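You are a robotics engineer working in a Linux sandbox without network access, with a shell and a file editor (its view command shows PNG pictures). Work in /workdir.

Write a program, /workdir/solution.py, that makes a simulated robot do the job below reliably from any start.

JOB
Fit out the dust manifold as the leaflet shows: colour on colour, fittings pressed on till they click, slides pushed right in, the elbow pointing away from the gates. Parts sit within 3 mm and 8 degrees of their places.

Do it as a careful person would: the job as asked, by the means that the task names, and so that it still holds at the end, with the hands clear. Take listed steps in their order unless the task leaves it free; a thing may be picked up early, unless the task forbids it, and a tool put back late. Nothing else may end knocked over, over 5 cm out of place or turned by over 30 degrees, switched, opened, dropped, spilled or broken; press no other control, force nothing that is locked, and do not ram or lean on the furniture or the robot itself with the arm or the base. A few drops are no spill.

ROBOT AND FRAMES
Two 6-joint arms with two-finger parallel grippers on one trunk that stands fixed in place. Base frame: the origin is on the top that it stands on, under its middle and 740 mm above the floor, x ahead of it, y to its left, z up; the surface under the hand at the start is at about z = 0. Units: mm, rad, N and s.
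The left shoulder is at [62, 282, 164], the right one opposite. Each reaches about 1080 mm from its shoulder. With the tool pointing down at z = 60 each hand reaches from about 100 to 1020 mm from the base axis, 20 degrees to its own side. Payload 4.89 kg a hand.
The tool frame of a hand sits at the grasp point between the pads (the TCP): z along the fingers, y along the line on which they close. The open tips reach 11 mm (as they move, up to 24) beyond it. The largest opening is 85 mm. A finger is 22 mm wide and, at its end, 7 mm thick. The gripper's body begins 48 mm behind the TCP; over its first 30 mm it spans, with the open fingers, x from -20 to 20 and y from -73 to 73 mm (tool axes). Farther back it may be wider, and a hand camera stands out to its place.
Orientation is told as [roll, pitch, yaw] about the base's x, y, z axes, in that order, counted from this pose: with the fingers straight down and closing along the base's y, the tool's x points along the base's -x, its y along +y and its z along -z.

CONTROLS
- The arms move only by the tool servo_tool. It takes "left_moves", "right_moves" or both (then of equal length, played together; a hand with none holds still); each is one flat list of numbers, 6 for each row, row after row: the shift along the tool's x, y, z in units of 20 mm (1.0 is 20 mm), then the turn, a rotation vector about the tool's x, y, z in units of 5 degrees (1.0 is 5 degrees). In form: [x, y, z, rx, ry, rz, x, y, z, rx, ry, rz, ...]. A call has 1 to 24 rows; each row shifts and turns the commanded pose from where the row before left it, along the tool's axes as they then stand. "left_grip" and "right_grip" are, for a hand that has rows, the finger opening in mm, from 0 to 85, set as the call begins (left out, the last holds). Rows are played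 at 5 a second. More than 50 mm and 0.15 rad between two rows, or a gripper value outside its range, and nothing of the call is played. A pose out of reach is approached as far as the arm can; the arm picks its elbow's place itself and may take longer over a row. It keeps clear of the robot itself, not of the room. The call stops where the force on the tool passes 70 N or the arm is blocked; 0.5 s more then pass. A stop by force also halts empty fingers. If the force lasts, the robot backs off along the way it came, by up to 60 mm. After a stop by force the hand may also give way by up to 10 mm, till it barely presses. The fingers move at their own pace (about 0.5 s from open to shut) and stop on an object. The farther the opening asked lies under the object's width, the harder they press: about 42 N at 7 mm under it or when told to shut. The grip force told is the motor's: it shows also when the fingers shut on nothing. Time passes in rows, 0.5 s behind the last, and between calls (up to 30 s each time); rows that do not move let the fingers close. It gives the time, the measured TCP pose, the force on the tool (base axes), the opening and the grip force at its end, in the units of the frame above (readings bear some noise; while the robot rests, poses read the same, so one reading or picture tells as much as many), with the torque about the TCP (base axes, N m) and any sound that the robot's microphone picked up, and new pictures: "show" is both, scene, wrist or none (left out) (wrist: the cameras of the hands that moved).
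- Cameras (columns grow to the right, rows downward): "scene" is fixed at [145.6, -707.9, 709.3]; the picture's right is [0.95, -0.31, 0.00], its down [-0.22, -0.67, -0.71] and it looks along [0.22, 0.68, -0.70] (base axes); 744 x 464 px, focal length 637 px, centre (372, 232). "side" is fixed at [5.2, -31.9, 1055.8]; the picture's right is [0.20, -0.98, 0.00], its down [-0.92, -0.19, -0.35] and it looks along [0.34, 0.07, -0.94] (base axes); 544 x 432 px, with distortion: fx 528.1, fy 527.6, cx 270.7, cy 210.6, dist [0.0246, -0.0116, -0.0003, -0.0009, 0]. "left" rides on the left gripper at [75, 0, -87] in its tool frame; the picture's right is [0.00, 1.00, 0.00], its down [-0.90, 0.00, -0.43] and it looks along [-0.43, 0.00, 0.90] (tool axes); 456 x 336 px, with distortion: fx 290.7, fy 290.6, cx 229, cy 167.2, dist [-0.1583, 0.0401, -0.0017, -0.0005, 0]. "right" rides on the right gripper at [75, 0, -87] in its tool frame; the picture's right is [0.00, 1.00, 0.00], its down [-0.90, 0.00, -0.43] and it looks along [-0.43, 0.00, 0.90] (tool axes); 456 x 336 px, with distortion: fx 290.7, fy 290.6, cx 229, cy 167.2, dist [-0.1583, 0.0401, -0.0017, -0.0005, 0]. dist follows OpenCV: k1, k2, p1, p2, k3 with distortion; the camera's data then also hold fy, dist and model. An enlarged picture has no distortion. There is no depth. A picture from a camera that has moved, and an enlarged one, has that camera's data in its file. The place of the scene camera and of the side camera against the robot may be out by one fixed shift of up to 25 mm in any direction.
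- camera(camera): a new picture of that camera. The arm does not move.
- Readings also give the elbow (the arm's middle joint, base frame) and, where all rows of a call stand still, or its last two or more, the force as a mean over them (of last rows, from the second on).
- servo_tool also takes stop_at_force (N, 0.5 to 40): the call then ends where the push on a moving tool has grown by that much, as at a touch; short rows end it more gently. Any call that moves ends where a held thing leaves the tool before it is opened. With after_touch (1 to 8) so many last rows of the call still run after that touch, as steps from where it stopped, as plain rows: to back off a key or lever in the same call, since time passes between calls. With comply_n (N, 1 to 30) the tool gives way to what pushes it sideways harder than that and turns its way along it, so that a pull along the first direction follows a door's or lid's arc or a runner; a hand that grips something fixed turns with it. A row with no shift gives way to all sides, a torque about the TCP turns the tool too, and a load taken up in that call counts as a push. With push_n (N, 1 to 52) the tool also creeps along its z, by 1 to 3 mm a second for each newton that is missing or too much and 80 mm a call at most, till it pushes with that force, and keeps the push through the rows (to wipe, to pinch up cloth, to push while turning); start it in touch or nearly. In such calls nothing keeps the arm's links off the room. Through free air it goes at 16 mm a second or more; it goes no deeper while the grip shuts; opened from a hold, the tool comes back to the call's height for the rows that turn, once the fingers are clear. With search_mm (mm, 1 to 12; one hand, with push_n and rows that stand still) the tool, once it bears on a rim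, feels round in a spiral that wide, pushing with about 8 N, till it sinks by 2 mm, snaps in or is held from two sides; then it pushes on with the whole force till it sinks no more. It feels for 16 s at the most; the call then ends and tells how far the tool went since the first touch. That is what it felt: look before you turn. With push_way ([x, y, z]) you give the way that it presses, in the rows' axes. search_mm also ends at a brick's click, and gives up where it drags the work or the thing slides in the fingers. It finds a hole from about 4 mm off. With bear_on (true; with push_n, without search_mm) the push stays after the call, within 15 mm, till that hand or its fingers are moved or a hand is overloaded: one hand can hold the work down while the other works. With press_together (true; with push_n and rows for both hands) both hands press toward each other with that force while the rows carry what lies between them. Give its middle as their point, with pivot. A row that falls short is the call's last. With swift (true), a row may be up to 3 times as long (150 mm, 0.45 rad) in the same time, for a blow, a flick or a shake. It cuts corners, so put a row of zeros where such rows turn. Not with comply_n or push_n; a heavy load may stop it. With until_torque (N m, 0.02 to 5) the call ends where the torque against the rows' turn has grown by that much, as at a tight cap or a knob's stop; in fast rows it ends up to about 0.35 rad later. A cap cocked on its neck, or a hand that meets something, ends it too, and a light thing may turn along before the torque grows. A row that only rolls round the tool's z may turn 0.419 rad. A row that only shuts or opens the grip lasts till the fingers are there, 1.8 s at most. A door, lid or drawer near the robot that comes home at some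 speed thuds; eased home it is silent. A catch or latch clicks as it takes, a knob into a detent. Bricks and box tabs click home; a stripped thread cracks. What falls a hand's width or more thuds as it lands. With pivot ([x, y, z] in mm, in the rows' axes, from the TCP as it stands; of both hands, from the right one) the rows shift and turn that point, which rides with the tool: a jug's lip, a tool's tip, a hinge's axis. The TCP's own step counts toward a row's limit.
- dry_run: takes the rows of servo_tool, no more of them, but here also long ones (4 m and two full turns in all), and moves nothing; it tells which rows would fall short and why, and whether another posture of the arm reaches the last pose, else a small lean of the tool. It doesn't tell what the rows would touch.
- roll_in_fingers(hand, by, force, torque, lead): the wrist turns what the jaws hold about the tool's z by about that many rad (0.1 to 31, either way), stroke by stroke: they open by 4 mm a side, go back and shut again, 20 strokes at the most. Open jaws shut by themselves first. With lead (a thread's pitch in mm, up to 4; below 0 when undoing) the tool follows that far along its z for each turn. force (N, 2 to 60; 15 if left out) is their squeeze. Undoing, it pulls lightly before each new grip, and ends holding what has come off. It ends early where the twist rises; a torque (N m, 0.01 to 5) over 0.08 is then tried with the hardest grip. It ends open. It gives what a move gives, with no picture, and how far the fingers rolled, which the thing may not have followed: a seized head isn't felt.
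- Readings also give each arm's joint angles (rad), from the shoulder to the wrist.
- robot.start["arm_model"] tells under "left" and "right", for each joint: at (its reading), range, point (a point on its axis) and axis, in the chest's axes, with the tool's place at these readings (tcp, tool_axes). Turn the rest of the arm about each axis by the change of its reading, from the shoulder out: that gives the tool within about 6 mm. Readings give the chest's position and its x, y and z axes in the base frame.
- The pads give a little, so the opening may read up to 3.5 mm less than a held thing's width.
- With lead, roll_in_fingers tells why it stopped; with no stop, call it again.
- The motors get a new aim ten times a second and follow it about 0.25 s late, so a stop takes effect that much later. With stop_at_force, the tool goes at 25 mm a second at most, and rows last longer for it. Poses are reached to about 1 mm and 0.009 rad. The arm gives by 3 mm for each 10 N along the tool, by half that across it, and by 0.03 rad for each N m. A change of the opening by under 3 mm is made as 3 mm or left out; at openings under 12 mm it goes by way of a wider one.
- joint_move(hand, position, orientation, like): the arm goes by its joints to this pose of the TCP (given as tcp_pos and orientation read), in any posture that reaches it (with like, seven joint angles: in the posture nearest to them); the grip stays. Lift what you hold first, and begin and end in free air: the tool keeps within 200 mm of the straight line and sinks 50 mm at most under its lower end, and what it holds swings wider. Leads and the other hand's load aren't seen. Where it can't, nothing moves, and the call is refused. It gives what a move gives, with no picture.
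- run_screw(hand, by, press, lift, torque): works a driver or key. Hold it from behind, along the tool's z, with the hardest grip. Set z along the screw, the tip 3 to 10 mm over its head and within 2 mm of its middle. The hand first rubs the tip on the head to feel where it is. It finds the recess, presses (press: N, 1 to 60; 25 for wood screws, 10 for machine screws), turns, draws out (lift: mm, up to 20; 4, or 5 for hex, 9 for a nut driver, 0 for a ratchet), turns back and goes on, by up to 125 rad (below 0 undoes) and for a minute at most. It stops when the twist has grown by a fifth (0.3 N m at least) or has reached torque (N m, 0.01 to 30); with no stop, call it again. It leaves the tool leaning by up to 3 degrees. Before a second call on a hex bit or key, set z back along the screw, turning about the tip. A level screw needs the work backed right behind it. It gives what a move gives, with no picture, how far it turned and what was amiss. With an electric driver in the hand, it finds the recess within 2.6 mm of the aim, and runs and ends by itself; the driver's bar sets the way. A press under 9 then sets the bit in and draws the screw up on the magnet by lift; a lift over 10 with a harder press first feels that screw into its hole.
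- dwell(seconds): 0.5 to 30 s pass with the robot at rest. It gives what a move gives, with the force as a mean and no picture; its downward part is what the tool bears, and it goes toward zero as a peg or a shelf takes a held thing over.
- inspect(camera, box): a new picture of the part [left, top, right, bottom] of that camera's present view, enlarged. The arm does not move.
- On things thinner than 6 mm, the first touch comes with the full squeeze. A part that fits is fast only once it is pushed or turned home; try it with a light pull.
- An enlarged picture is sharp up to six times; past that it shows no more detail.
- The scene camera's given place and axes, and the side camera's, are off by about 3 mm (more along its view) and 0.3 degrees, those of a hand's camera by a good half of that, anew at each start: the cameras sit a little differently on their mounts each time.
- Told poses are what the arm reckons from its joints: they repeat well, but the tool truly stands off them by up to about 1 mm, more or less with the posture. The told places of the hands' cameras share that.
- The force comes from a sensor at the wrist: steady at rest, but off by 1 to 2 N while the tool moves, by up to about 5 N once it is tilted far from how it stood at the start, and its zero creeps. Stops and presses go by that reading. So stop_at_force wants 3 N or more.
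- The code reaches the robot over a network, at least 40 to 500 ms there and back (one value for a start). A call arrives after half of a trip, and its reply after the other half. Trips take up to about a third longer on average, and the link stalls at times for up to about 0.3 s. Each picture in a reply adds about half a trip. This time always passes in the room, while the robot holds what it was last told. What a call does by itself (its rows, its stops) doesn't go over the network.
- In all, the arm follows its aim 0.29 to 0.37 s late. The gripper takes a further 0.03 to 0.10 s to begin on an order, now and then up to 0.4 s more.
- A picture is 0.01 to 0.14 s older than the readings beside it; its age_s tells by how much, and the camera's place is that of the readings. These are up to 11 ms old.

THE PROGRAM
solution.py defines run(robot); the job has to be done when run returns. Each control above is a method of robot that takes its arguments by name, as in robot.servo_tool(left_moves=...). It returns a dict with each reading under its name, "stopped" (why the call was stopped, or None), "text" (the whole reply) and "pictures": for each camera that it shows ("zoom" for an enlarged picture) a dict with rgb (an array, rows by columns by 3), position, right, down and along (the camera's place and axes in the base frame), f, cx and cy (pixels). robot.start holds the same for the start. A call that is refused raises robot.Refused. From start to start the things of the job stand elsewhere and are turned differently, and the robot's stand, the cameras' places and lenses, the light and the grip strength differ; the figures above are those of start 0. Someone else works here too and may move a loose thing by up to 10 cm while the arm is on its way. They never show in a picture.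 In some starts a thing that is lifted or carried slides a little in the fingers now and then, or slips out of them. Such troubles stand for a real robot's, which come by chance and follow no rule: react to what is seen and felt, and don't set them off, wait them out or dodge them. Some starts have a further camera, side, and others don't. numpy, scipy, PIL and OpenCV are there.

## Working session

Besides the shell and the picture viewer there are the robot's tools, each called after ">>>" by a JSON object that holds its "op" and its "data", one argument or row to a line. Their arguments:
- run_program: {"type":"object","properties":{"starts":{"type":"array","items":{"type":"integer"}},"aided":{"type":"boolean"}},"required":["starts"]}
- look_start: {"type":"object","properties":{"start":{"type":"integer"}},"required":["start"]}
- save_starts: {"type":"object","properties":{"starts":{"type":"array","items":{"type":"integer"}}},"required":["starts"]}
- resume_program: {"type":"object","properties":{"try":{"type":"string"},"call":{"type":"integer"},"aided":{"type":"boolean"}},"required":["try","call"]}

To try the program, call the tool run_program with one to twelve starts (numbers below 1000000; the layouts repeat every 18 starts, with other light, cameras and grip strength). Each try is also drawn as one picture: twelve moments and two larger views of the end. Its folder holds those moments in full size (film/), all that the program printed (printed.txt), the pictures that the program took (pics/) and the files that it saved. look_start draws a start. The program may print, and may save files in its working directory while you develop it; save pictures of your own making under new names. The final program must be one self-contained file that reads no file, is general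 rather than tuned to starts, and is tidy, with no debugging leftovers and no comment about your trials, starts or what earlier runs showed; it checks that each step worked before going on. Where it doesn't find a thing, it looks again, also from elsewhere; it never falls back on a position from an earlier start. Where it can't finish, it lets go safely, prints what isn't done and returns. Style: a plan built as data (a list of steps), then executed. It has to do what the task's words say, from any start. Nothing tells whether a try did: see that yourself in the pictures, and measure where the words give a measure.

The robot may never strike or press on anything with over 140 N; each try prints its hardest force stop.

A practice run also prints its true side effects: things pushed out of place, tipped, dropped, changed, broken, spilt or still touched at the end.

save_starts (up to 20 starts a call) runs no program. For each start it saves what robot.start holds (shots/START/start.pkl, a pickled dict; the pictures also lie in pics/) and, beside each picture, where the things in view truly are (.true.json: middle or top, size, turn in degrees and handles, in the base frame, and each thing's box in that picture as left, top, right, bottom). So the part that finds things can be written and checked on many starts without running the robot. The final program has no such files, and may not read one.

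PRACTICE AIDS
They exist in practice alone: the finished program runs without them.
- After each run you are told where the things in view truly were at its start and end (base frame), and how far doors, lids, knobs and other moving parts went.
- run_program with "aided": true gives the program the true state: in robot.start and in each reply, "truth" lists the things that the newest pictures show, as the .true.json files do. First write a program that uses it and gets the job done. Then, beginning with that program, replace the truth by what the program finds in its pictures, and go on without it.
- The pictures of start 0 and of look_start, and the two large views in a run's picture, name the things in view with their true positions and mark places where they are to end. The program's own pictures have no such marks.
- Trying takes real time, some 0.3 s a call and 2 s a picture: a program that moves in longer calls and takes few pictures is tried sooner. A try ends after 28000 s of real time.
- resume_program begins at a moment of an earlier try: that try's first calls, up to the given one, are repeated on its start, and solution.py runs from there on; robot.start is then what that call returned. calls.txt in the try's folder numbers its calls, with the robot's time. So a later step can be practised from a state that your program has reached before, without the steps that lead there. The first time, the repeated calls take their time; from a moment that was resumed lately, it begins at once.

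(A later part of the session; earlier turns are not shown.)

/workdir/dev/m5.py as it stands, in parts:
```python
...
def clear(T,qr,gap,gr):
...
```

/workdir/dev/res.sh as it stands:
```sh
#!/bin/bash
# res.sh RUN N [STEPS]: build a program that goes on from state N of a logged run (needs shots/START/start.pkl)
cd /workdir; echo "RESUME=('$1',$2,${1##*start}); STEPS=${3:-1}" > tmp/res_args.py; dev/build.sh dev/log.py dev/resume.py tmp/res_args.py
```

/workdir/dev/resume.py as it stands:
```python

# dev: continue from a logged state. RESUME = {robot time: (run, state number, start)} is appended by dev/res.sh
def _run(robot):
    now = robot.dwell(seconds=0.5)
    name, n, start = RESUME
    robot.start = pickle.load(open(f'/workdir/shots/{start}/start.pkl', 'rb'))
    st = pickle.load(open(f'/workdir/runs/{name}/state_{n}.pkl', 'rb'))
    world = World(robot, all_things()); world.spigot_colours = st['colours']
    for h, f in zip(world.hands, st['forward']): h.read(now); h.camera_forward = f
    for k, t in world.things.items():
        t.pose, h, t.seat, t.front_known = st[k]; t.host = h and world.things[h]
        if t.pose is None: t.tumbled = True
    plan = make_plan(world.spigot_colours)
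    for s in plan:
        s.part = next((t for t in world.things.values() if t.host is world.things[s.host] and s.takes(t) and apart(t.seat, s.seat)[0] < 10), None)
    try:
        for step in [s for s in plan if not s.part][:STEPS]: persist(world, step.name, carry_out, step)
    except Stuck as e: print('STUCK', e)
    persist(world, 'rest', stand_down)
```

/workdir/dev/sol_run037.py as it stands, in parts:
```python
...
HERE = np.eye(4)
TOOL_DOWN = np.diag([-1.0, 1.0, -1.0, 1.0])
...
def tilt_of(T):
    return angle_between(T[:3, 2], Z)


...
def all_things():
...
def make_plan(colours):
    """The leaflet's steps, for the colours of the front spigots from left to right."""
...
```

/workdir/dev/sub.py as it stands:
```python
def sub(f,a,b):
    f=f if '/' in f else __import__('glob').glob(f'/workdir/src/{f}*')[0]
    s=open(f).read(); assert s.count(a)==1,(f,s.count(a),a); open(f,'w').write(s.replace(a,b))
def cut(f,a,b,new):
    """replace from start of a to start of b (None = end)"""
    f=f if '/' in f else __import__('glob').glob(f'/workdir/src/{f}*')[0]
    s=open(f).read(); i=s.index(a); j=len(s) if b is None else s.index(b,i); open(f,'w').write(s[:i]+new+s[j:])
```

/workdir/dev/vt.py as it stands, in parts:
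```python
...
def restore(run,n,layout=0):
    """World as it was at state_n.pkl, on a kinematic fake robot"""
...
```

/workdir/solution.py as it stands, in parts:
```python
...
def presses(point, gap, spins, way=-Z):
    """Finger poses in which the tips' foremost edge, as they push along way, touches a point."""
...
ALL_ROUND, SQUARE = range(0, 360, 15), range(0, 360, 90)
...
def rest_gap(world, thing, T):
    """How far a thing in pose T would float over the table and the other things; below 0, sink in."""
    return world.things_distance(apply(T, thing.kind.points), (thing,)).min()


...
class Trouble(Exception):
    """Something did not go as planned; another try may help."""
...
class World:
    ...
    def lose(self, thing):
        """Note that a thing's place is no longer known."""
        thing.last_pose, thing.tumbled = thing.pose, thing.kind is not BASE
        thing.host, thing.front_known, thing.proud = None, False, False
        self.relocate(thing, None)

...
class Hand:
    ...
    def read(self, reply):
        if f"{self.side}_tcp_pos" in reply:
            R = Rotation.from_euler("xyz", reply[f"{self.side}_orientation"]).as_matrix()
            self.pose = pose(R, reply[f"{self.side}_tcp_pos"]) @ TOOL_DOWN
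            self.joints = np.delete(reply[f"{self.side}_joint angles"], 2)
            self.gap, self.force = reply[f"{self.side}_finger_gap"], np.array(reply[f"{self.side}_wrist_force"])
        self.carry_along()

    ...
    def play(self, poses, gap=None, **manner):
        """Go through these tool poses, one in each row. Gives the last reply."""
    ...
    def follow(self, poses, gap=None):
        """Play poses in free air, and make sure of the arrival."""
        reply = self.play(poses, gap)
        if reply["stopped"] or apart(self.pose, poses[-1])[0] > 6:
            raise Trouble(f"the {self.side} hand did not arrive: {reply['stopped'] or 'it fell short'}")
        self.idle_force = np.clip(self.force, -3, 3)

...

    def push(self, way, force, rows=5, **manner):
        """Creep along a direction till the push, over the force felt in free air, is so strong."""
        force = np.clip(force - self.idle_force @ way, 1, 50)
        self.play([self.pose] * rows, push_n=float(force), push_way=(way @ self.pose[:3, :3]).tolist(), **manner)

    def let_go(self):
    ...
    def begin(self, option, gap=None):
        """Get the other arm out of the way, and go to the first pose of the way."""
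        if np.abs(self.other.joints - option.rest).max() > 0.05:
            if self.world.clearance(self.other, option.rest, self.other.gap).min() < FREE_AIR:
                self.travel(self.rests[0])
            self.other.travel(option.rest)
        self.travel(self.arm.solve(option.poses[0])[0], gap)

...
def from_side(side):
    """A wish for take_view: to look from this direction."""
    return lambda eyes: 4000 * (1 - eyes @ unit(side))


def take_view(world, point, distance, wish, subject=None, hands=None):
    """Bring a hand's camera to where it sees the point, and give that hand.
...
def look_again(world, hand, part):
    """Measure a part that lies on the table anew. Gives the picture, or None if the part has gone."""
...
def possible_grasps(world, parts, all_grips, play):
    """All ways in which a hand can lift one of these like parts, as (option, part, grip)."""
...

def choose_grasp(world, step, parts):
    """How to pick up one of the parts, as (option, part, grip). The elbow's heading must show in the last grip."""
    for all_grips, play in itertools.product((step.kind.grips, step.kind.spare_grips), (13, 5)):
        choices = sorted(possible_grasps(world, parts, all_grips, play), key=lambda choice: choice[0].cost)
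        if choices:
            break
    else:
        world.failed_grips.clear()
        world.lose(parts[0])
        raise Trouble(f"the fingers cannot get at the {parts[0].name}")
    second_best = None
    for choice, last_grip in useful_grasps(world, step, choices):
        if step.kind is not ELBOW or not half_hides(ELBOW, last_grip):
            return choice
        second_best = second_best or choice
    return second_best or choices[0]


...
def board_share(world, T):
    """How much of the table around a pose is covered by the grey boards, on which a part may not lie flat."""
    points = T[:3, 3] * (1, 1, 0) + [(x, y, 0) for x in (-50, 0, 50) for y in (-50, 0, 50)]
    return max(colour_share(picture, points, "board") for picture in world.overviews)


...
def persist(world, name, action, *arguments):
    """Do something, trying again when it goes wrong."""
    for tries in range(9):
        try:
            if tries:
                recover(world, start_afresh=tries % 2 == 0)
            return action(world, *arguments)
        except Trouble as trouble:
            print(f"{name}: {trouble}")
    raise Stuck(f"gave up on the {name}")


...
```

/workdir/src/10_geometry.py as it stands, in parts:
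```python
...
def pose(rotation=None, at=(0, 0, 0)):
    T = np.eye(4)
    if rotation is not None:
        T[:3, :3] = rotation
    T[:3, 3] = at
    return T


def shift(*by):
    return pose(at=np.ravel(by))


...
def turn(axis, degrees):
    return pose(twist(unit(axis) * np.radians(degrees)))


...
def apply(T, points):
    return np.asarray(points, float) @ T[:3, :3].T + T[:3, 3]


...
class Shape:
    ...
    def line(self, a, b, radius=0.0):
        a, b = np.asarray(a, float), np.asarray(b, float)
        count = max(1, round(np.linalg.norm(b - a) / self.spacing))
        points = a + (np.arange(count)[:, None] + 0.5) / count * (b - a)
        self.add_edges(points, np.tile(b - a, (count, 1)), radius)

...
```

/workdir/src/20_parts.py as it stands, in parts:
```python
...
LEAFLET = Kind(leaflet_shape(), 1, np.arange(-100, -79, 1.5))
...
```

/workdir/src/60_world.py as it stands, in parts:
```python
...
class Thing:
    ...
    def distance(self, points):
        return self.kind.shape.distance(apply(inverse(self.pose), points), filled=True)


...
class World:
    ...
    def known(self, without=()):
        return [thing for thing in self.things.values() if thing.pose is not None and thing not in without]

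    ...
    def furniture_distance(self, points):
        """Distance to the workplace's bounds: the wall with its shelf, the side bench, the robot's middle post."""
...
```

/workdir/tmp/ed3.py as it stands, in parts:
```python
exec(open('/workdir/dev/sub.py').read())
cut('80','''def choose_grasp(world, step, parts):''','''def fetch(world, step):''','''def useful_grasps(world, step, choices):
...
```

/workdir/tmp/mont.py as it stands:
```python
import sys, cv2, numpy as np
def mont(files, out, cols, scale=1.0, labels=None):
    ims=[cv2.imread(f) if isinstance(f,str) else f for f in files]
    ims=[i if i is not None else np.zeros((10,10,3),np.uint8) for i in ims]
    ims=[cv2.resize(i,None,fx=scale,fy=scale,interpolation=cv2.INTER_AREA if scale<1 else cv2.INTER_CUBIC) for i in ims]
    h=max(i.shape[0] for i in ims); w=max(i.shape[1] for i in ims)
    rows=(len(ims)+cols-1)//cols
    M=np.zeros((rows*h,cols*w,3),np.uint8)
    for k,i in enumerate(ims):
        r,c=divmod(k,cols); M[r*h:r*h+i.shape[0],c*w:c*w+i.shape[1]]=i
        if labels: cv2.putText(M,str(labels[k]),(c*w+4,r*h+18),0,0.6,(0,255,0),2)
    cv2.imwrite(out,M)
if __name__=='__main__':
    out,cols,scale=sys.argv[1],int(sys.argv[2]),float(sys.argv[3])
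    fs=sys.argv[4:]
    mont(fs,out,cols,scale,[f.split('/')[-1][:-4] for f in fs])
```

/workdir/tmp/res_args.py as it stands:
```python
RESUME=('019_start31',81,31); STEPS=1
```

```bash
cd /workdir && cp solution.py dev/sol_run038.py && python3 - <<'EOF'
exec(open('/workdir/dev/sub.py').read())
sub('70','''    def push(self, way, force, rows=5, **manner):
        """Creep along a direction till the push, over the force felt in free air, is so strong."""
        force = np.clip(force - self.idle_force @ way, 1, 50)
        self.play([self.pose] * rows, push_n=float(force), push_way=(way @ self.pose[:3, :3]).tolist(), **manner)
''','''    def push(self, way, force, rows=5, aside=(0, 0, 0), **manner):
        """Creep along a direction till the push, over the force felt in free air, is so strong."""
        force = np.clip(force - self.idle_force @ way, 1, 50)
        poses = [shift(by) @ self.pose for by in np.linspace(0, aside, rows + 1)[1:]]
        self.play(poses, push_n=float(force), push_way=(way @ self.pose[:3, :3]).tolist(), **manner)
''')
sub('80','''        world.failed_grips.clear()
        world.lose(parts[0])
        raise Trouble(f"the fingers cannot get at the {parts[0].name}")
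''','''        world.failed_grips.clear()
        drag_into_open(world, parts[0])
        raise Trouble(f"the fingers could not get round the {parts[0].name}")
''')
sub('80','''def choose_grasp(''','''def plan_drag(world, part):
    """A hand's way to drag the part to where it is easier to grip: over it, on it, at the goal. Or None."""
    points, least = apply(part.pose, part.kind.points), min(rest_gap(world, part, part.pose), 0) - 2
    start, goals = part.pose, []
    for heading, length in itertools.product(range(0, 360, 45), (30, 60)):
        by = apply(turn(Z, heading), length * X)
        if all(least < rest_gap(world, part, shift(share * by) @ start) < 10 for share in (0.25, 0.5, 0.75, 1)):
            part.pose = shift(by) @ start
            ease = np.sqrt(len(possible_grasps(world, [part], part.kind.grips, 13))) + length / 60
            goals.append((ease * (1.1 - board_share(world, part.pose)), by))
            part.pose = start
    touches = presses(np.r_[points.mean(0)[:2], points[:, 2].max() - 5], 0, ALL_ROUND)
    for _, by in sorted(goals, key=lambda goal: -goal[0]):
        ways = [[shift(offset) @ touch.pose for offset in (60 * Z, 0 * Z, by)] for touch in touches]
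        extra = [40 * touch.pitch for touch in touches]
        options = [option for hand in world.hands for option in hand.options(ways, 0, extra=extra, without=(part,))]
        if options:
            return min(options)
    return None


def drag_into_open(world, part):
    """Draw a part out of a tight spot, with the shut finger tips lightly on its top. It has to be found anew."""
    if not look_again(world, take_view(world, part.middle, 230, from_side(Z), part), part):
        return
    option, height = plan_drag(world, part), np.ptp(apply(part.pose, part.kind.points)[:, 2])
    if option:
        hand, (_, touch, goal) = option.hand, option.poses
        hand.begin(option, 0)
        hand.follow(hand.line(shift(0, 0, 15) @ touch, 20))
        if hand.play(hand.line(shift(0, 0, 8 - height) @ touch, 2), stop_at_force=4)["stopped"]:
            hand.push(-Z, 5, rows=20, aside=(goal - touch)[:3, 3])
        hand.play(hand.line(shift(0, 0, 15) @ hand.pose, 10))
        hand.follow(hand.line(shift(0, 0, 45) @ hand.pose, 20))
    world.lose(part)


def choose_grasp(''')
sub('90','for tries in range(9):','for tries in range(12):')
EOF
sed -n 1,60p src/10_geometry.py | grep -n "def shift" -A6; cat dev/fake.py | head -50
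```

```text
25:def shift(*by):
26-    return pose(at=np.ravel(by))
27-
28-
29-def twist(rotvec):
30-    return cv2.Rodrigues(np.asarray(rotvec, float))[0]
31-
import glob,pickle,sys,os,time,json
exec(''.join(open(f).read() for f in sorted(glob.glob('/workdir/src/*.py'))))
class Fake:
    class Refused(Exception): pass
    def __init__(s,k):
        s.start=pickle.load(open(f'/workdir/shots/{k}/start.pkl','rb')); s.st=dict(s.start); s.t=0; s.trace=[]
        s.arm={h:Arm(s.start['arm_model'][h],np.array(s.start['chest position'])) for h in ('left','right')}
        for a in s.arm.values(): a.low-=0.03; a.high+=0.03
    def servo_tool(s,**k):
        for h in ('left','right'):
            if h+'_moves' in k:
                T=pose(Rotation.from_euler('xyz',s.st[h+'_orientation']).as_matrix(),s.st[h+'_tcp_pos'])@TOOL_DOWN
                rows=np.reshape(k[h+'_moves'],(-1,6)); s.t+=len(rows)*.2+.8
                for r in rows:
                    assert np.linalg.norm(r[:3])*20<=50 and np.radians(np.linalg.norm(r[3:])*5)<=.15,r
                    T=T@pose(twist(np.radians(r[3:]*5)),r[:3]*20); q=s.arm[h].solve(T)[0]; assert not np.isnan(q).any(); s.trace.append((h,T[:3,3]))
                s.st[h+'_tcp_pos']=T[:3,3]; s.st[h+'_orientation']=Rotation.from_matrix((T@TOOL_DOWN)[:3,:3]).as_euler('xyz'); s.st[h+'_joint angles']=np.insert(q,2,0)
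                if h+'_grip' in k: s.st[h+'_finger_gap']=k[h+'_grip']
        return dict(s.st)
if __name__=='__main__':
    for k in (0,4,15,16):
        r=Fake(k); w=World(r,all_things()); draw_back(w)
        for s in [(330,-330),(310,0),(330,280),(120,260),(440,-400),(200,-300)]:
            t=time.time(); h=take_view(w,np.array([*s,20.]),380); print(k,s,h.side,h.pose[:3,3].round(),(h.pose@h.camera)[:3,3].round(),h.joints.round(2),h.other.joints[0].round(2),round(time.time()-t,1),round(r.t))
    print(h.rests[0],h.arm.chain(h.rests)[0][:,:3,3])
```

>>> {"op": "save_starts", "data": {
  "starts": [215]
}}

```text
shots/215: start.pkl, pics/000_scene.true.json, pics/000_right.true.json, pics/000_left.true.json, pics/000_side.true.json
```

```bash
cd /workdir && cat > dev/d1.py <<'EOF'
import sys; sys.path.insert(0,'dev')
from vt import *
np.set_printoptions(suppress=True,precision=0)
board_share=lambda w,T:0
seed=int(sys.argv[1]); rng=np.random.default_rng(seed)
REST={'slide 1':[HERE,turn(X,158.5),turn(Y,90)@turn(Y,-0),turn(Y,-105),turn(X,90)],'cap 1':[HERE,turn(X,180),turn(X,90)],'red gate':[HERE,turn(X,180),turn(X,90)],'red cuff':[HERE,turn(X,180),turn(X,96)],'elbow':[turn(Y,90),turn(Y,-90)]}
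runs=sorted(glob.glob('runs/027_*')+glob.glob('runs/023_*')); n=bad=0; t0=time.time()
while time.time()-t0<480:
    run=rng.choice(runs); S=sorted(int(f.split('_')[-1][:-4]) for f in glob.glob(run+'/state_*.pkl'))
    w,plan=restore(os.path.basename(run),S[min(rng.integers(2,10),len(S)-1)])
    name=rng.choice(list(REST)); part=Thing('x',w.things[name].kind,'grey'); w.things['x']=part
    for _ in range(15):
        k=rng.integers(len(REST[name])); R=turn(Z,rng.uniform(0,360))@REST[name][k]; R=shift(0,0,-apply(R,part.kind.points)[:,2].min())@R
        # slide it toward an obstacle till it touches
        at=np.array([rng.uniform(100,480),rng.uniform(-450,450),0]); way=apply(turn(Z,rng.uniform(0,360)),X); part.pose=None
        def free(at):
            P=apply(shift(at)@R,part.kind.points); Q=P.copy()
            d=min([t.distance(P).min()+4*(t.kind is LEAFLET) for t in w.known()]+[w.furniture_distance(P).min()]+[np.hypot(*(at[:2]-h.arm.origin[:2]))-125 for h in w.hands])
            return d
        if free(at)<2: continue
        for s in range(40):
            if free(at+3*way)<rng.uniform(0,3): break
            at=at+3*way
        else: continue
        part.pose=shift(at)@R; n+=1
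        if not any(possible_grasps(w,[part],g,p) for g in (part.kind.grips,part.kind.spare_grips) for p in (13,5)):
            bad+=1; t=time.process_time(); o=plan_drag(w,part); near=min((t_.distance(apply(part.pose,part.kind.points)).min(),t_.name) for t_ in w.known((part,)))
            after=None
            if o:
                by=(o.poses[2]-o.poses[1])[:3,3]; part.pose=shift(by)@part.pose; after=len(possible_grasps(w,[part],part.kind.grips,13)),len(possible_grasps(w,[part],part.kind.spare_grips,13))
            print(run[-7:],name,k,at[:2],'near',near[1],round(float(near[0])),'drag',o and (o.hand.side,by[:2],round(tilt_of(o.poses[1]@TOOL_DOWN))),after,f'{time.process_time()-t:.1f}s',flush=True)
print(n,bad)
EOF
export OMP_NUM_THREADS=1 OPENBLAS_NUM_THREADS=1; sed -i 's/<480/<150/' dev/d1.py; python3 dev/d1.py 0 > tmp/d1_0.txt & python3 dev/d1.py 1 > tmp/d1_1.txt; wait; cat tmp/d1_0.txt tmp/d1_1.txt | cut -c1-150 | head -90
```

```text
Traceback (most recent call last):
  File "/workdir/dev/d1.py", line 27, in <module>
    bad+=1; t=time.process_time(); o=plan_drag(w,part); near=min((t_.distance(apply(part.pose,part.kind.points)).min(),t_.name) for t_ in w.known((part,)))
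                                     ~~~~~~~~~^^^^^^^^
  File "<string>", line 1510, in plan_drag
  File "<string>", line 1673, in board_share
ValueError: max() iterable argument is empty
Traceback (most recent call last):
  File "/workdir/dev/d1.py", line 27, in <module>
    bad+=1; t=time.process_time(); o=plan_drag(w,part); near=min((t_.distance(apply(part.pose,part.kind.points)).min(),t_.name) for t_ in w.known((part,)))
                                     ~~~~~~~~~^^^^^^^^
  File "<string>", line 1510, in plan_drag
  File "<string>", line 1673, in board_share
ValueError: max() iterable argument is empty
```

```bash
cd /workdir && sed -i 's/^board_share=lambda w,T:0/import vt; vt.board_share=lambda w,T:0/' dev/d1.py; export OMP_NUM_THREADS=1 OPENBLAS_NUM_THREADS=1; python3 dev/d1.py 0 > tmp/d1_0.txt & python3 dev/d1.py 1 > tmp/d1_1.txt; wait; cat tmp/d1_0.txt tmp/d1_1.txt | sed 's/array//g' | cut -c1-130 | head -70; tail -qn1 tmp/d1_?.txt
```

```text
start50 elbow 1 [ 196. -369.] near slide 3 3 drag ('right', ([ 42., -42.]), 30) (8, 0) 5.7s
start50 elbow 0 [303. 187.] near red gate 5 drag ('left', ([-60.,   0.]), 0) (41, 0) 3.3s
start49 slide 1 3 [ 226. -174.] near base 3 drag ('right', ([-42.,  42.]), 0) (0, 0) 1.1s
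start49 slide 1 1 [426.  -9.] near base 2 drag ('right', ([42., 42.]), 0) (14, 0) 0.9s
start38 elbow 0 [118.   8.] near base 2 drag None None 8.4s
start49 cap 1 2 [ 231. -126.] near base 3 drag ('right', ([-60.,   0.]), 0) (22, 16) 6.8s
start38 slide 1 3 [167. 347.] near blue cuff 5 drag ('right', ([-42., -42.]), 30) (0, 0) 1.2s
start36 slide 1 3 [472. 230.] near leaflet -1 drag ('left', ([ 0., 60.]), 0) (0, 11) 1.0s
start36 slide 1 3 [142. 143.] near base 1 drag ('left', ([ 0., 60.]), 15) (0, 4) 1.0s
start65 red gate 2 [228. 373.] near yellow cuff 1 drag ('left', ([42., 42.]), 30) (5, 3) 1.0s
start41 slide 1 0 [180. -41.] near base 3 drag ('right', ([-42., -42.]), 0) (14, 12) 1.0s
start36 slide 1 3 [ 382. -260.] near slide 1 1 drag ('right', ([60.,  0.]), 0) (0, 4) 1.4s
start47 red gate 2 [88. 29.] near base 211 drag None None 5.5s
start37 red gate 1 [ 362. -291.] near slide 3 2 drag ('right', ([-42., -42.]), 0) (15, 0) 1.6s
start46 slide 1 2 [143. 303.] near yellow cuff 3 drag ('right', ([-60.,   0.]), 30) (0, 3) 1.3s
start46 slide 1 1 [470. 200.] near leaflet -1 drag ('left', ([-42.,  42.]), 0) (7, 0) 0.9s
start46 slide 1 2 [ 231. -293.] near slide 2 3 drag ('right', ([60.,  0.]), 15) (0, 0) 1.4s
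start46 slide 1 3 [ 261. -312.] near slide 3 4 drag ('right', ([60.,  0.]), 0) (0, 0) 1.0s
start40 cap 1 2 [ 287. -164.] near base 3 drag ('right', ([ 42., -42.]), 0) (24, 8) 5.8s
start49 elbow 1 [173. 336.] near yellow cuff 4 drag ('left', ([ 42., -42.]), 15) (14, 0) 5.2s
start53 slide 1 2 [ 176. -337.] near slide 1 3 drag ('right', ([60.,  0.]), 30) (0, 7) 1.3s
start53 slide 1 1 [421. 298.] near blue cuff 4 drag ('left', ([ 42., -42.]), 0) (7, 0) 0.8s
start40 slide 1 3 [ 248. -258.] near slide 3 2 drag ('right', ([ 0., 60.]), 0) (0, 12) 1.3s
149 23
start47 slide 1 4 [157. 339.] near yellow cuff 29 drag ('right', ([  0., -60.]), 30) (6, 0) 0.9s
start61 slide 1 4 [456. 284.] near leaflet 0 drag ('left', ([-42.,  42.]), 0) (11, 0) 1.0s
start41 red gate 2 [187. 403.] near yellow cuff 17 drag ('right', ([42., 42.]), 30) (2, 1) 1.3s
start39 slide 1 1 [194. 225.] near blue gate 4 drag ('left', ([42., 42.]), 0) (9, 0) 0.7s
start79 cap 1 2 [128. -99.] near base 3 drag ('right', ([-42., -42.]), 15) (21, 11) 6.1s
start42 elbow 0 [ 145. -310.] near slide 1 2 drag ('left', ([60.,  0.]), 0) (16, 0) 9.2s
start50 slide 1 2 [ 300. -308.] near slide 3 3 drag ('right', ([60.,  0.]), 0) (0, 0) 1.6s
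start50 slide 1 1 [ 179. -182.] near base 3 drag ('right', ([  0., -60.]), 15) (11, 0) 0.9s
start38 cap 1 2 [254. 142.] near base 0 drag ('left', ([42., 42.]), 15) (29, 22) 4.8s
start52 slide 1 3 [469. 175.] near yellow gate 2 drag ('left', ([-42., -42.]), 0) (0, 0) 1.0s
start49 cap 1 0 [65. 35.] near blue gate 130 drag None None 16.5s
start46 slide 1 3 [188. 402.] near yellow cuff 24 drag ('right', ([60.,  0.]), 30) (0, 0) 1.3s
start46 slide 1 2 [262. -42.] near base 3 drag None None 3.0s
start42 cap 1 2 [101. 271.] near yellow cuff 1 drag ('right', ([ -0., -60.]), 0) (18, 7) 5.1s
start42 cap 1 2 [ 60. -46.] near base 52 drag None None 15.4s
start42 cap 1 1 [103. 301.] near yellow cuff 16 drag ('right', ([ -0., -60.]), 30) (12, 0) 4.9s
start49 slide 1 4 [257. 278.] near blue cuff 1 drag ('left', ([60.,  0.]), 0) (10, 0) 1.3s
start49 slide 1 4 [252. 280.] near blue cuff 2 drag ('left', ([  0., -60.]), 0) (10, 0) 1.2s
102 18
149 23
102 18
```

```bash
cd /workdir && python3 - <<'EOF'
exec(open('/workdir/dev/sub.py').read())
sub('80','''    points, least = apply(part.pose, part.kind.points), min(rest_gap(world, part, part.pose), 0) - 2
    start, goals = part.pose, []
''','''    kind, start, goals = part.kind, part.pose, []
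    points, least = apply(start, kind.points), min(rest_gap(world, part, start), 0) - 2
''')
sub('80','''            ease = np.sqrt(len(possible_grasps(world, [part], part.kind.grips, 13))) + length / 60
''','''            ease = np.sqrt(len(possible_grasps(world, [part], kind.grips + kind.spare_grips, 13))) + length / 60
''')
EOF
cat > dev/mk215.py <<'EOF'
import sys; sys.path.insert(0,'dev')
from vt import *
B=shift(243,-51,0)@turn(Z,177); plan=make_plan(('red','yellow','blue')); st={t.name:(None,None,None,False) for t in all_things()}
st['base']=(B,None,None,False); st['leaflet']=(shift(463,-97,0)@turn(Z,-90),None,None,False)
names=['cap 1','cap 2','elbow','red gate','yellow gate','blue gate','slide 1','slide 3']
for s,n in zip(plan,names): st[n]=(st[s.host][0]@s.seat,s.host,s.seat,True); print(n,apply(st[n][0],s.kind.middle).round())
for n,p in (('red cuff',(355,245,9)),('blue cuff',(357,326,5)),('yellow cuff',(56,166,0))): st[n]=(shift(p),None,None,False)
st['colours']=('red','yellow','blue'); st['forward']=[0,0]
pickle.dump(st,open('runs/038_start215/state_277.pkl','wb'))
EOF
python3 dev/mk215.py; dev/res.sh 038_start215 277 1
```

```text
cap 1 [ 330. -104.   71.]
cap 2 [151. -94.  71.]
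elbow [ 240. -110.   96.]
red gate [335. -20.  81.]
yellow gate [245. -15.  81.]
blue gate [155. -10.  81.]
slide 1 [335. -10.  90.]
slide 3 [245.  -5.  90.]
2114 solution.py
```

>>> {"op": "resume_program", "data": {
  "try": "038_start215",
  "call": 277
}}

```text
start 215: the program ran to its end; ended at 1389 s after 355 calls; force stops 0; side effects: none; picture: runs/040_start215/film.png
truly, at the start (base frame, mm): manifold base middle [244.0, -51.0, 37.0], turned 177.0 degrees; gate slide middle [187.0, -315.0, 29.0], turned -90.0 degrees; gate slide middle [276.0, -254.0, 17.0], turned -92.0 degrees; gate slide middle [399.0, -288.0, 22.0], turned 94.0 degrees; red blast gate middle [294.0, 144.0, 29.0], turned 44.0 degrees; red hose cuff middle [355.0, 245.0, 34.0], turned -2.0 degrees; yellow blast gate middle [388.0, 134.0, 27.0], turned -4.0 degrees; yellow hose cuff middle [56.0, 166.0, 25.0], turned 130.0 degrees; blue blast gate middle [184.0, 148.0, 29.0], turned -7.0 degrees; blue hose cuff middle [357.0, 326.0, 30.0], turned -117.0 degrees; outlet elbow middle [407.0, -444.0, 27.0], turned -2.0 degrees; blanking cap middle [205.0, -396.0, 18.0], turned -122.0 degrees; blanking cap middle [275.0, -405.0, 18.0], turned -90.0 degrees; leaflet middle [559.0, -97.0, 133.0], turned -90.0 degrees; gate board middle [275.0, 220.0, 5.0], turned -90.0 degrees; slide board middle [275.0, -360.0, 9.0], turned -90.0 degrees
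truly, at the end (base frame, mm): manifold base middle [243.0, -51.0, 37.0], turned 177.0 degrees; gate slide middle [246.0, -5.0, 90.0], turned 177.0 degrees; gate slide middle [335.0, -9.0, 90.0], turned 177.0 degrees; gate slide middle [475.0, -455.0, 4.0], turned 150.0 degrees; red blast gate middle [335.0, -19.0, 82.0], turned 177.0 degrees; red hose cuff middle [355.0, 245.0, 34.0], turned -2.0 degrees; yellow blast gate middle [245.0, -15.0, 82.0], turned 177.0 degrees; yellow hose cuff middle [56.0, 166.0, 25.0], turned 130.0 degrees; blue blast gate middle [155.0, -11.0, 82.0], turned 177.0 degrees; blue hose cuff middle [357.0, 326.0, 30.0], turned -117.0 degrees; outlet elbow middle [241.0, -109.0, 96.0], turned 178.0 degrees; blanking cap middle [151.0, -95.0, 71.0], turned -90.0 degrees; blanking cap middle [331.0, -103.0, 71.0], turned -34.0 degrees; slide board middle [275.0, -360.0, 9.0], turned -90.0 degrees
ers
blue gate's slide: the part has to be gripped anew
blue gate's slide: the part has to be gripped anew
blue gate's slide: the slide 2 is not where it was
blue gate's slide: the slide 2 is not where it was
blue gate's slide: the part has to be gripped anew
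blue gate's slide: the part has to be gripped anew
blue gate's slide: the slide 2 is not where it was
STUCK gave up on the blue gate's slide
```

```bash
cd /workdir && grep -v "^   #" runs/040_start215/log.txt | cut -c1-150 | head -110; grep -n "push_n" runs/040_start215/log.txt | head -3 | cut -c1-400
```

```text
== STEP blue gate's slide
 > recognise: slide 2 0.11 [266.5 121.5  23.6] yaw -174.1 tilt 69.6 (0.4s)
 > recognise: cap 2 0.10 [241.6 148.1  14.9] yaw 6.1 tilt 23.8 (0.2s)
 > recognise: elbow 0.29 [208.6  97.5  34.7] yaw 92.6 tilt 99.8 (1.8s)
 > recognise: slide 2 0.08 [290.9 120.   24.3] yaw -163.3 tilt 69.1 (0.4s)
 > recognise: cap 2 0.06 [306.8 148.3  14.4] yaw 1.7 tilt 28.7 (0.2s)
 > recognise: elbow 0.18 [307.8 175.7  11.3] yaw -179.8 tilt 20.9 (0.8s)
 > recognise: slide 2 0.44 [  9.4 -14.1  25.7] yaw 1.8 tilt 53.2 (0.5s)
 > recognise: cap 2 0.17 [ 1.3 16.9 12.1] yaw 7.0 tilt 17.3 (0.3s)
 > recognise: elbow 0.35 [-19.2 -13.8  23.1] yaw 5.1 tilt 43.9 (0.8s)
 > recognise: slide 2 0.09 [31.7  5.4 31.5] yaw 90.9 tilt 128.4 (0.5s)
 > recognise: cap 2 0.12 [49.1  9.   9.1] yaw -0.2 tilt 10.8 (0.2s)
 > recognise: elbow 0.17 [ 5.8 -8.9 25.8] yaw -2.0 tilt 33.5 (0.9s)
 > recognise: slide 2 0.40 [ 177.6 -325.9   24.1] yaw 179.2 tilt 123.9 (0.5s)
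 > recognise: cap 2 -0.05 [ 178.1 -326.     9.9] yaw 7.5 tilt 21.2 (0.3s)
 > recognise: elbow 0.43 [ 180.1 -298.5   52.9] yaw 178.8 tilt 84.0 (0.9s)
 > recognise: slide 2 0.07 [ 378.1 -384.     7.6] yaw -5.4 tilt 13.2 (0.5s)
 > recognise: cap 2 -0.05 [ 376.3 -352.1    4.3] yaw -0.9 tilt 4.0 (0.2s)
 > recognise: elbow 0.23 [ 358.6 -308.8   24.3] yaw -32.1 tilt 76.7 (0.9s)
 > recognise: slide 2 0.06 [ 398.4 -320.7   24.1] yaw -99.4 tilt 114.7 (0.5s)
 > recognise: cap 2 -0.30 [ 381.8 -324.1   16.5] yaw -6.9 tilt 28.2 (0.3s)
 > recognise: elbow 0.16 [ 351.5 -292.7   62.1] yaw -171.3 tilt 94.8 (0.9s)
 > recognise: slide 2 0.14 [ 380.2 -428.4    2.9] yaw 0.9 tilt 3.1 (0.5s)
 > recognise: cap 2 -0.11 [ 381.3 -388.5   11.1] yaw -0.2 tilt 17.3 (0.3s)
 > recognise: elbow 0.24 [ 362.5 -431.9   15.6] yaw -106.8 tilt 42.5 (0.8s)
 > recognise: slide 2 0.13 [233.5 107.5   7.4] yaw -89.9 tilt 9.7 (0.5s)
 > recognise: cap 2 0.04 [266.3 107.5   7.1] yaw 0.1 tilt 7.9 (0.2s)
 > recognise: elbow 0.19 [263.2 134.5  52.2] yaw 179.2 tilt 83.4 (0.8s)
 > recognise: slide 2 0.09 [205.1 291.3  59.1] yaw 5.2 tilt 69.6 (0.4s)
 > recognise: cap 2 0.02 [190.1 330.4  15.8] yaw 0.5 tilt 21.5 (0.2s)
 > recognise: elbow 0.11 [216.9 331.6  18.1] yaw -87.7 tilt 26.4 (0.9s)
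 > recognise: slide 2 0.09 [231.1 292.5  55.8] yaw 1.7 tilt 69.6 (0.4s)
 > recognise: cap 2 0.06 [238.9 326.8   3.8] yaw 0.0 tilt 0.9 (0.2s)
 > recognise: elbow 0.18 [243.1 342.   15.4] yaw 178.9 tilt 20.7 (0.9s)
 > recognise: slide 2 0.12 [300.5 107.7   8.6] yaw -89.9 tilt 6.8 (0.5s)
 > recognise: cap 2 0.03 [327.2 108.1  14.2] yaw -1.5 tilt 12.4 (0.2s)
 > recognise: elbow 0.17 [327.  134.3  50.5] yaw -178.0 tilt 83.4 (0.9s)
 > recognise: slide 2 0.37 [-28.4 -13.9  27.7] yaw 171.5 tilt 142.2 (0.5s)
 > recognise: cap 2 -0.27 [-25.6   9.7  10.9] yaw -1.3 tilt 19.9 (0.3s)
 > recognise: elbow -0.01 [-26.  -24.5  14. ] yaw -86.3 tilt 40.7 (0.9s)
 > recognise: slide 2 0.24 [ 46.2 -29.1  42.3] yaw 144.7 tilt 51.6 (0.5s)
 > recognise: cap 2 0.15 [ 40.3 -42.1  13.3] yaw 1.3 tilt 26.8 (0.2s)
 > recognise: elbow 0.29 [ 17.1 -69.4  17.4] yaw -86.2 tilt 33.0 (0.9s)
 > recognise: slide 2 0.30 [ 9.  -1.6 14.6] yaw 8.1 tilt 52.8 (0.5s)
 > recognise: cap 2 -0.05 [ 3.9 -1.7 10.8] yaw 1.4 tilt 18.6 (0.3s)
 > recognise: elbow 0.01 [ 12.8 -26.3  11.1] yaw 94.1 tilt 39.9 (0.9s)
 > recognise: slide 2 0.06 [16.1 31.7 31.7] yaw 164.8 tilt 118.1 (0.5s)
 > recognise: cap 2 0.08 [27.9 50.4 11.8] yaw -3.6 tilt 24.4 (0.2s)
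 > recognise: elbow 0.02 [ 0.6 16.3 20.7] yaw 148.2 tilt 61.7 (0.9s)
 > recognise: slide 2 0.25 [ 446.2 -227.     8.2] yaw 20.3 tilt 6.5 (0.5s)
 > recognise: cap 2 0.19 [ 437.2 -206.4   16.2] yaw 8.4 tilt 16.7 (0.2s)
 > recognise: elbow 0.42 [ 447.7 -198.6    7.7] yaw 112.7 tilt 16.9 (0.8s)
 > recognise: slide 2 0.08 [ 760.6 -411.8    4.7] yaw 101.6 tilt 10.6 (0.4s)
 > recognise: cap 2 0.09 [ 731.1 -413.9   10. ] yaw 0.9 tilt 1.1 (0.2s)
 > recognise: elbow 0.16 [ 693.8 -392.7   29.2] yaw -141.4 tilt 65.4 (0.8s)
 > recognise: slide 2 0.32 [ 265.1 -326.9   20.7] yaw -179.5 tilt 112.2 (0.5s)
 > recognise: cap 2 0.08 [ 264.1 -314.    14.8] yaw -1.8 tilt 25.5 (0.2s)
 > recognise: elbow 0.17 [ 267.3 -311.7   16.5] yaw -0.3 tilt 17.2 (0.9s)
 > recognise: slide 2 0.26 [ 383.  -288.6   32.2] yaw 99.6 tilt 54.4 (0.5s)
 > recognise: cap 2 0.10 [ 383.6 -294.    18.6] yaw -1.8 tilt 23.3 (0.2s)
 > recognise: elbow 0.35 [ 393.4 -307.3   50.4] yaw 90.1 tilt 94.0 (1.0s)
 > recognise: slide 2 0.36 [ 359.4 -329.2   48.2] yaw -8.9 tilt 95.1 (0.5s)
 > recognise: cap 2 -0.17 [ 353.6 -312.4    8.3] yaw -4.8 tilt 22.6 (0.3s)
 > recognise: elbow 0.19 [ 367.3 -330.1   15.8] yaw 9.1 tilt 26.8 (0.8s)
 > recognise: slide 2 0.44 [ 171.7 -326.8   31. ] yaw 180.0 tilt 114.0 (0.5s)
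 > recognise: cap 2 -0.03 [ 169.3 -283.9    7. ] yaw 0.1 tilt 6.2 (0.3s)
 > recognise: elbow 0.15 [ 171.5 -295.5   20. ] yaw 179.8 tilt 5.4 (0.9s)
 > recognise: slide 2 0.21 [ 373.5 -313.3   19.7] yaw 88.1 tilt 74.2 (0.6s)
 > recognise: cap 2 -0.08 [ 364.7 -316.9   15.9] yaw 10.3 tilt 26.9 (0.2s)
 > recognise: elbow 0.24 [ 337.6 -298.7   67.4] yaw -172.9 tilt 98.6 (0.9s)
 > recognise: slide 2 0.35 [ 171.  -323.7   65.6] yaw -179.5 tilt 111.2 (0.5s)
 > recognise: cap 2 0.16 [ 171.3 -349.9    7.9] yaw 0.3 tilt 4.0 (0.2s)
 > recognise: elbow 0.33 [ 171.8 -372.1   14.4] yaw 0.2 tilt 5.8 (0.9s)
 > recognise: slide 2 0.13 [646.2 295.7  24. ] yaw -27.8 tilt 121.7 (0.5s)
 > recognise: cap 2 0.04 [659.7 294.3   7.8] yaw -3.9 tilt 10.7 (0.2s)
 > recognise: elbow 0.21 [636.3 297.1  38.2] yaw -91.2 tilt 71.3 (0.9s)
 > recognise: slide 2 0.09 [643.9 230.6  18.6] yaw 81.4 tilt 61.1 (0.4s)
 > recognise: cap 2 -0.03 [662.5 229.    8.4] yaw 0.2 tilt 5.3 (0.2s)
 > recognise: elbow 0.17 [635.1 204.1  34.6] yaw -92.8 tilt 61.1 (0.7s)
 > recognise: slide 2 0.08 [643.2 216.8  30. ] yaw -15.1 tilt 121.8 (0.4s)
 > recognise: cap 2 -0.04 [660.4 204.8   6.3] yaw 0.6 tilt 4.8 (0.2s)
 > recognise: elbow 0.16 [639.5 170.3  26.7] yaw 139.0 tilt 61.1 (0.7s)
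 > recognise: slide 2 0.08 [642.9 234.1  30.9] yaw -175.4 tilt 122.4 (0.3s)
 > recognise: cap 2 -0.01 [662.7 257.6   7.6] yaw 0.8 tilt 7.7 (0.2s)
 > recognise: elbow 0.24 [643.5 271.9  19.1] yaw -0.7 tilt 61.1 (0.6s)
 > recognise: slide 2 0.17 [22.3 25.  36.8] yaw 132.3 tilt 77.6 (0.4s)
 > recognise: cap 2 -0.26 [-4.7 12.   0.8] yaw -4.6 tilt 8.5 (0.2s)
 > recognise: elbow -0.02 [-34.2   4.3  23.2] yaw -92.6 tilt 46.8 (0.7s)
 > recognise: slide 2 0.21 [  9.8 -13.6  34.8] yaw -176.5 tilt 127.0 (0.4s)
 > recognise: cap 2 -0.10 [18.9  1.8  9.1] yaw -6.8 tilt 7.8 (0.2s)
 > recognise: elbow -0.02 [32.2 -1.3 13.2] yaw 90.1 tilt 46.8 (0.8s)
 > recognise: slide 2 0.28 [23.  21.4 18.2] yaw 6.1 tilt 74.3 (0.4s)
 > recognise: cap 2 -0.25 [16.6 13.5 16. ] yaw 10.2 tilt 15.5 (0.2s)
 > recognise: elbow 0.01 [-30.1  -1.7   9.8] yaw -88.6 tilt 41.2 (0.7s)
 > recognise: slide 2 0.08 [-14.1 -18.2  28.1] yaw 178.5 tilt 128.7 (0.4s)
 > recognise: cap 2 -0.08 [-13.    4.6  12.6] yaw -0.6 tilt 23.1 (0.2s)
 > recognise: elbow -0.01 [-31.1  -1.3  12.6] yaw -88.6 tilt 42.5 (0.8s)
 > recognise: slide 2 0.12 [253.2 312.5  11.2] yaw -0.8 tilt 76.7 (0.4s)
 > recognise: cap 2 0.05 [280.4 292.1   9.9] yaw 0.9 tilt 4.3 (0.2s)
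 > recognise: elbow 0.18 [290.1 263.8  11.7] yaw -4.7 tilt 23.7 (0.7s)
 > recognise: slide 2 0.15 [180.3 319.6  50.1] yaw -163.2 tilt 78.1 (0.4s)
 > recognise: cap 2 -0.00 [196.8 288.7   5. ] yaw -0.8 tilt 7.6 (0.2s)
 > recognise: elbow 0.39 [169.  301.9  72.3] yaw -87.2 tilt 108.3 (0.7s)
 > recognise: slide 2 0.26 [169.1 313.2  14.9] yaw -11.2 tilt 76.6 (0.4s)
 > recognise: cap 2 0.16 [172.5 289.4  15.1] yaw 2.0 tilt 18.5 (0.2s)
 > recognise: elbow 0.40 [169.  301.8  72.3] yaw -86.9 tilt 108.4 (0.7s)
 > recognise: slide 2 0.09 [307.6 314.3  19.7] yaw 4.6 tilt 77.1 (0.4s)
 > recognise: cap 2 -0.04 [318.6 292.    6. ] yaw 0.9 tilt 5.3 (0.2s)
 > recognise: elbow 0.22 [318.2 263.    8.3] yaw 1.4 tilt 14.8 (0.9s)
 > recognise: slide 2 0.16 [ 219.4 -736.3   59.2] yaw -107.9 tilt 75.9 (0.5s)
246:   #87 t727.6 {right_moves: 20, push_n: 5.0, push_way: [-0.0, 0.0, 1.0]} -> [382.1, -219.3, 36.2] [-0.002, 0.002, -0.523] F[0.2, -0.3, 0.2] gap 0.0 
266:   #100 t757.0 {right_moves: 20, push_n: 5.3, push_way: [-0.0, 0.0, 1.0]} -> [371.9, -222.2, 40.3] [0.0, 0.002, -0.783] F[0.4, -0.6, 0.0] gap 0.0 
```

```bash
cd /workdir && awk '!/^   #/ && !(/recognise/ && $(NF)!="" && !/ 0\.[5-9][0-9] | 0\.4[6-9] /)' runs/040_start215/log.txt | cut -c1-140 | head -70; sed -n 240,249p runs/040_start215/log.txt | cut -c1-260
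```

```text
== STEP blue gate's slide
 > recognise: slide 2 0.72 [ 444.1 -223.4   18.9] yaw -160.9 tilt 158.8 (0.4s)
 > recognise: slide 2 0.67 [ 443.4 -223.1   20. ] yaw -161.2 tilt 157.9 (0.4s)
 > refit: slide 2 0.77 [ 443.4 -223.1   20. ] yaw -161.2 tilt 157.9 moved [-0.7  0.3  1.1] 0.9deg (0.0s)
blue gate's slide: the fingers could not get round the slide 2
== STEP blue gate's slide
 > recognise: slide 2 0.71 [ 433.  -225.9   20.1] yaw -162.3 tilt 158.0 (0.4s)
 > recognise: elbow 0.49 [ 424.8 -196.8   -2. ] yaw -162.2 tilt 5.6 (0.7s)
 > recognise: slide 2 0.68 [ 432.9 -226.2   20. ] yaw -162.3 tilt 157.9 (0.4s)
 > refit: slide 2 0.78 [ 432.9 -226.2   20.1] yaw -162.3 tilt 157.9 moved [-0.1 -0.3 -0. ] 0.1deg (0.0s)
blue gate's slide: the fingers could not get round the slide 2
== STEP blue gate's slide
 > recognise: slide 2 0.71 [ 413.2 -229.3   20.3] yaw -164.5 tilt 158.0 (0.5s)
 > recognise: elbow 0.48 [ 406.5 -199.8   -2.3] yaw -164.8 tilt 5.1 (0.7s)
 > plan_meeting: none (0.0s)
 > plan_meeting: none (0.0s)
 > plan_meeting: none (0.0s)
 > plan_meeting: none (0.0s)
 > choose_grasp: slide 2 right pitch 150 w 28 cost 986 [ -0.  -20.   -1.8] yaw 90.0 tilt 30.0 (0.1s)
 > recognise: slide 2 0.65 [ 413.  -229.6   20.1] yaw -164.7 tilt 157.8 (0.5s)
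 > refit: slide 2 0.75 [ 413.  -229.6   20.1] yaw -164.7 tilt 157.8 moved [-0.1 -0.3 -0.2] 0.6deg (0.0s)
 > plan_meeting: none (0.0s)
 > plan_meeting: none (0.0s)
 > plan_meeting: none (0.0s)
 > plan_meeting: none (0.0s)
 > choose_grasp: slide 2 right pitch 150 w 28 cost 748 [ -0.  -20.   -1.8] yaw 90.0 tilt 30.0 (0.1s)
 > refit: slide 2 0.83 [ 414.4 -229.4   89.3] yaw -163.6 tilt 158.2 moved [ 0.9 -0.2  0.2] 1.3deg (0.0s)
 > plan_meeting: none (0.0s)
blue gate's slide: the part has to be gripped anew
== STEP blue gate's slide
 > recognise: elbow 0.50 [386.4 133.3  68.5] yaw 94.5 tilt 103.6 (0.9s)
 > recognise: slide 2 0.49 [ 371.2 -159.3   80.4] yaw 78.3 tilt 62.0 (0.5s)
 > choose_grasp: slide 2 right pitch 15 w 28 cost 3904 [ -0.  -16.4  31.1] yaw 90.0 tilt 165.0 (0.2s)
 > refit: slide 2 0.27 [ 373.  -170.8   82.8] yaw 91.2 tilt 64.3 moved [  1.8 -11.4   2.4] 9.0deg (0.3s)
blue gate's slide: the slide 2 is not where it was
== STEP blue gate's slide
 > recognise: slide 2 0.65 [ 470.1 -463.6   19.8] yaw 149.9 tilt 157.9 (0.5s)
 > plan_meeting: none (0.0s)
 > plan_meeting: none (0.0s)
 > choose_grasp: slide 2 right pitch 150 w 28 cost 1298 [ -0.  -20.   -1.8] yaw 90.0 tilt 30.0 (0.1s)
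 > recognise: slide 2 0.63 [ 469.  -465.6   20.1] yaw 149.9 tilt 157.9 (0.5s)
 > refit: slide 2 0.73 [ 469.  -465.6   20.1] yaw 149.9 tilt 157.9 moved [-1.1 -2.1  0.3] 0.1deg (0.0s)
 > plan_meeting: none (0.0s)
 > plan_meeting: none (0.0s)
 > plan_meeting: none (0.0s)
 > plan_meeting: none (0.0s)
 > choose_grasp: slide 2 right pitch 150 w 28 cost 746 [ -0.  -20.   -1.8] yaw 90.0 tilt 30.0 (0.1s)
blue gate's slide: the slide 2 slipped out of the fingers
== STEP blue gate's slide
 > recognise: slide 2 0.67 [ 470.3 -465.2   19.3] yaw 150.5 tilt 158.1 (0.5s)
 > recognise: elbow 0.51 [ 486.9 -438.9    4.9] yaw 150.8 tilt 5.4 (0.9s)
 > plan_meeting: none (0.0s)
 > plan_meeting: none (0.0s)
 > choose_grasp: slide 2 right pitch 150 w 28 cost 1136 [ -0.  -20.   -1.8] yaw 90.0 tilt 30.0 (0.1s)
 > recognise: slide 2 0.67 [ 470.3 -465.8   20.2] yaw 150.5 tilt 158.1 (0.5s)
 > refit: slide 2 0.77 [ 470.3 -465.8   20.2] yaw 150.5 tilt 158.1 moved [-0.1 -0.6  0.9] 0.2deg (0.0s)
 > plan_meeting: none (0.0s)
 > plan_meeting: none (0.0s)
 > plan_meeting: none (0.0s)
 > plan_meeting: none (0.0s)
 > choose_grasp: slide 2 right pitch 150 w 28 cost 753 [ -0.  -20.   -1.8] yaw 90.0 tilt 30.0 (0.1s)
 > refit: slide 2 0.83 [ 471.3 -466.4   88.9] yaw 151.2 tilt 158.6 moved [ 0.6 -1.1 -0.1] 1.0deg (0.0s)
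 > plan_meeting: none (0.0s)
blue gate's slide: the part has to be gripped anew
== STEP blue gate's slide
 > recognise: slide 2 0.67 [ 469.8 -464.5   19.5] yaw 150.3 tilt 158.0 (0.5s)
 > recognise: elbow 0.48 [ 486.8 -438.3    5. ] yaw 150.5 tilt 4.7 (0.9s)
 > plan_meeting: none (0.0s)
 > plan_meeting: none (0.0s)
 > choose_grasp: slide 2 right pitch 150 w 28 cost 1084 [ -0.  -20.   -1.8] yaw 90.0 tilt 30.0 (0.1s)
 > recognise: slide 2 0.67 [ 443.4 -223.1   20. ] yaw -161.2 tilt 157.9 (0.4s)
 > refit: slide 2 0.77 [ 443.4 -223.1   20. ] yaw -161.2 tilt 157.9 moved [-0.7  0.3  1.1] 0.9deg (0.0s)
   #83 t717.5 {right_moves: 1, right_grip: 0.0} -> [467.2, -235.4, 126.5] [-0.002, 0.262, -0.702] F[-0.4, 0.1, -0.6] gap 0.0 
   #84 t719.0 {right_moves: 3} -> [442.8, -219.0, 105.0] [0.0, -0.004, -0.525] F[0.5, -1.0, -0.3] gap 0.0 
   #85 t720.5 {right_moves: 3} -> [442.5, -218.8, 59.0] [-0.002, 0.007, -0.517] F[0.2, -0.1, 0.0] gap 0.0 
   #86 t722.7 {right_moves: 18, stop_at_force: 4} -> [442.5, -219.0, 49.8] [-0.002, 0.002, -0.523] F[-0.1, -0.2, 0.5] gap 0.0 ["stopped in row 7 (right hand): the force on the tool changed by as much as was asked; the commanded pose now lies on the rows line, 
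   #87 t727.6 {right_moves: 20, push_n: 5.0, push_way: [-0.0, 0.0, 1.0]} -> [382.1, -219.3, 36.2] [-0.002, 0.002, -0.523] F[0.2, -0.3, 0.2] gap 0.0 
   #88 t728.9 {right_moves: 2} -> [382.1, -219.2, 51.1] [-0.002, 0.002, -0.523] F[0.8, -0.3, -0.7] gap 0.0 
   #89 t730.3 {right_moves: 3} -> [382.0, -219.3, 96.1] [0.0, 0.002, -0.523] F[0.2, -0.9, -0.7] gap 0.0 
blue gate's slide: the fingers could not get round the slide 2
```

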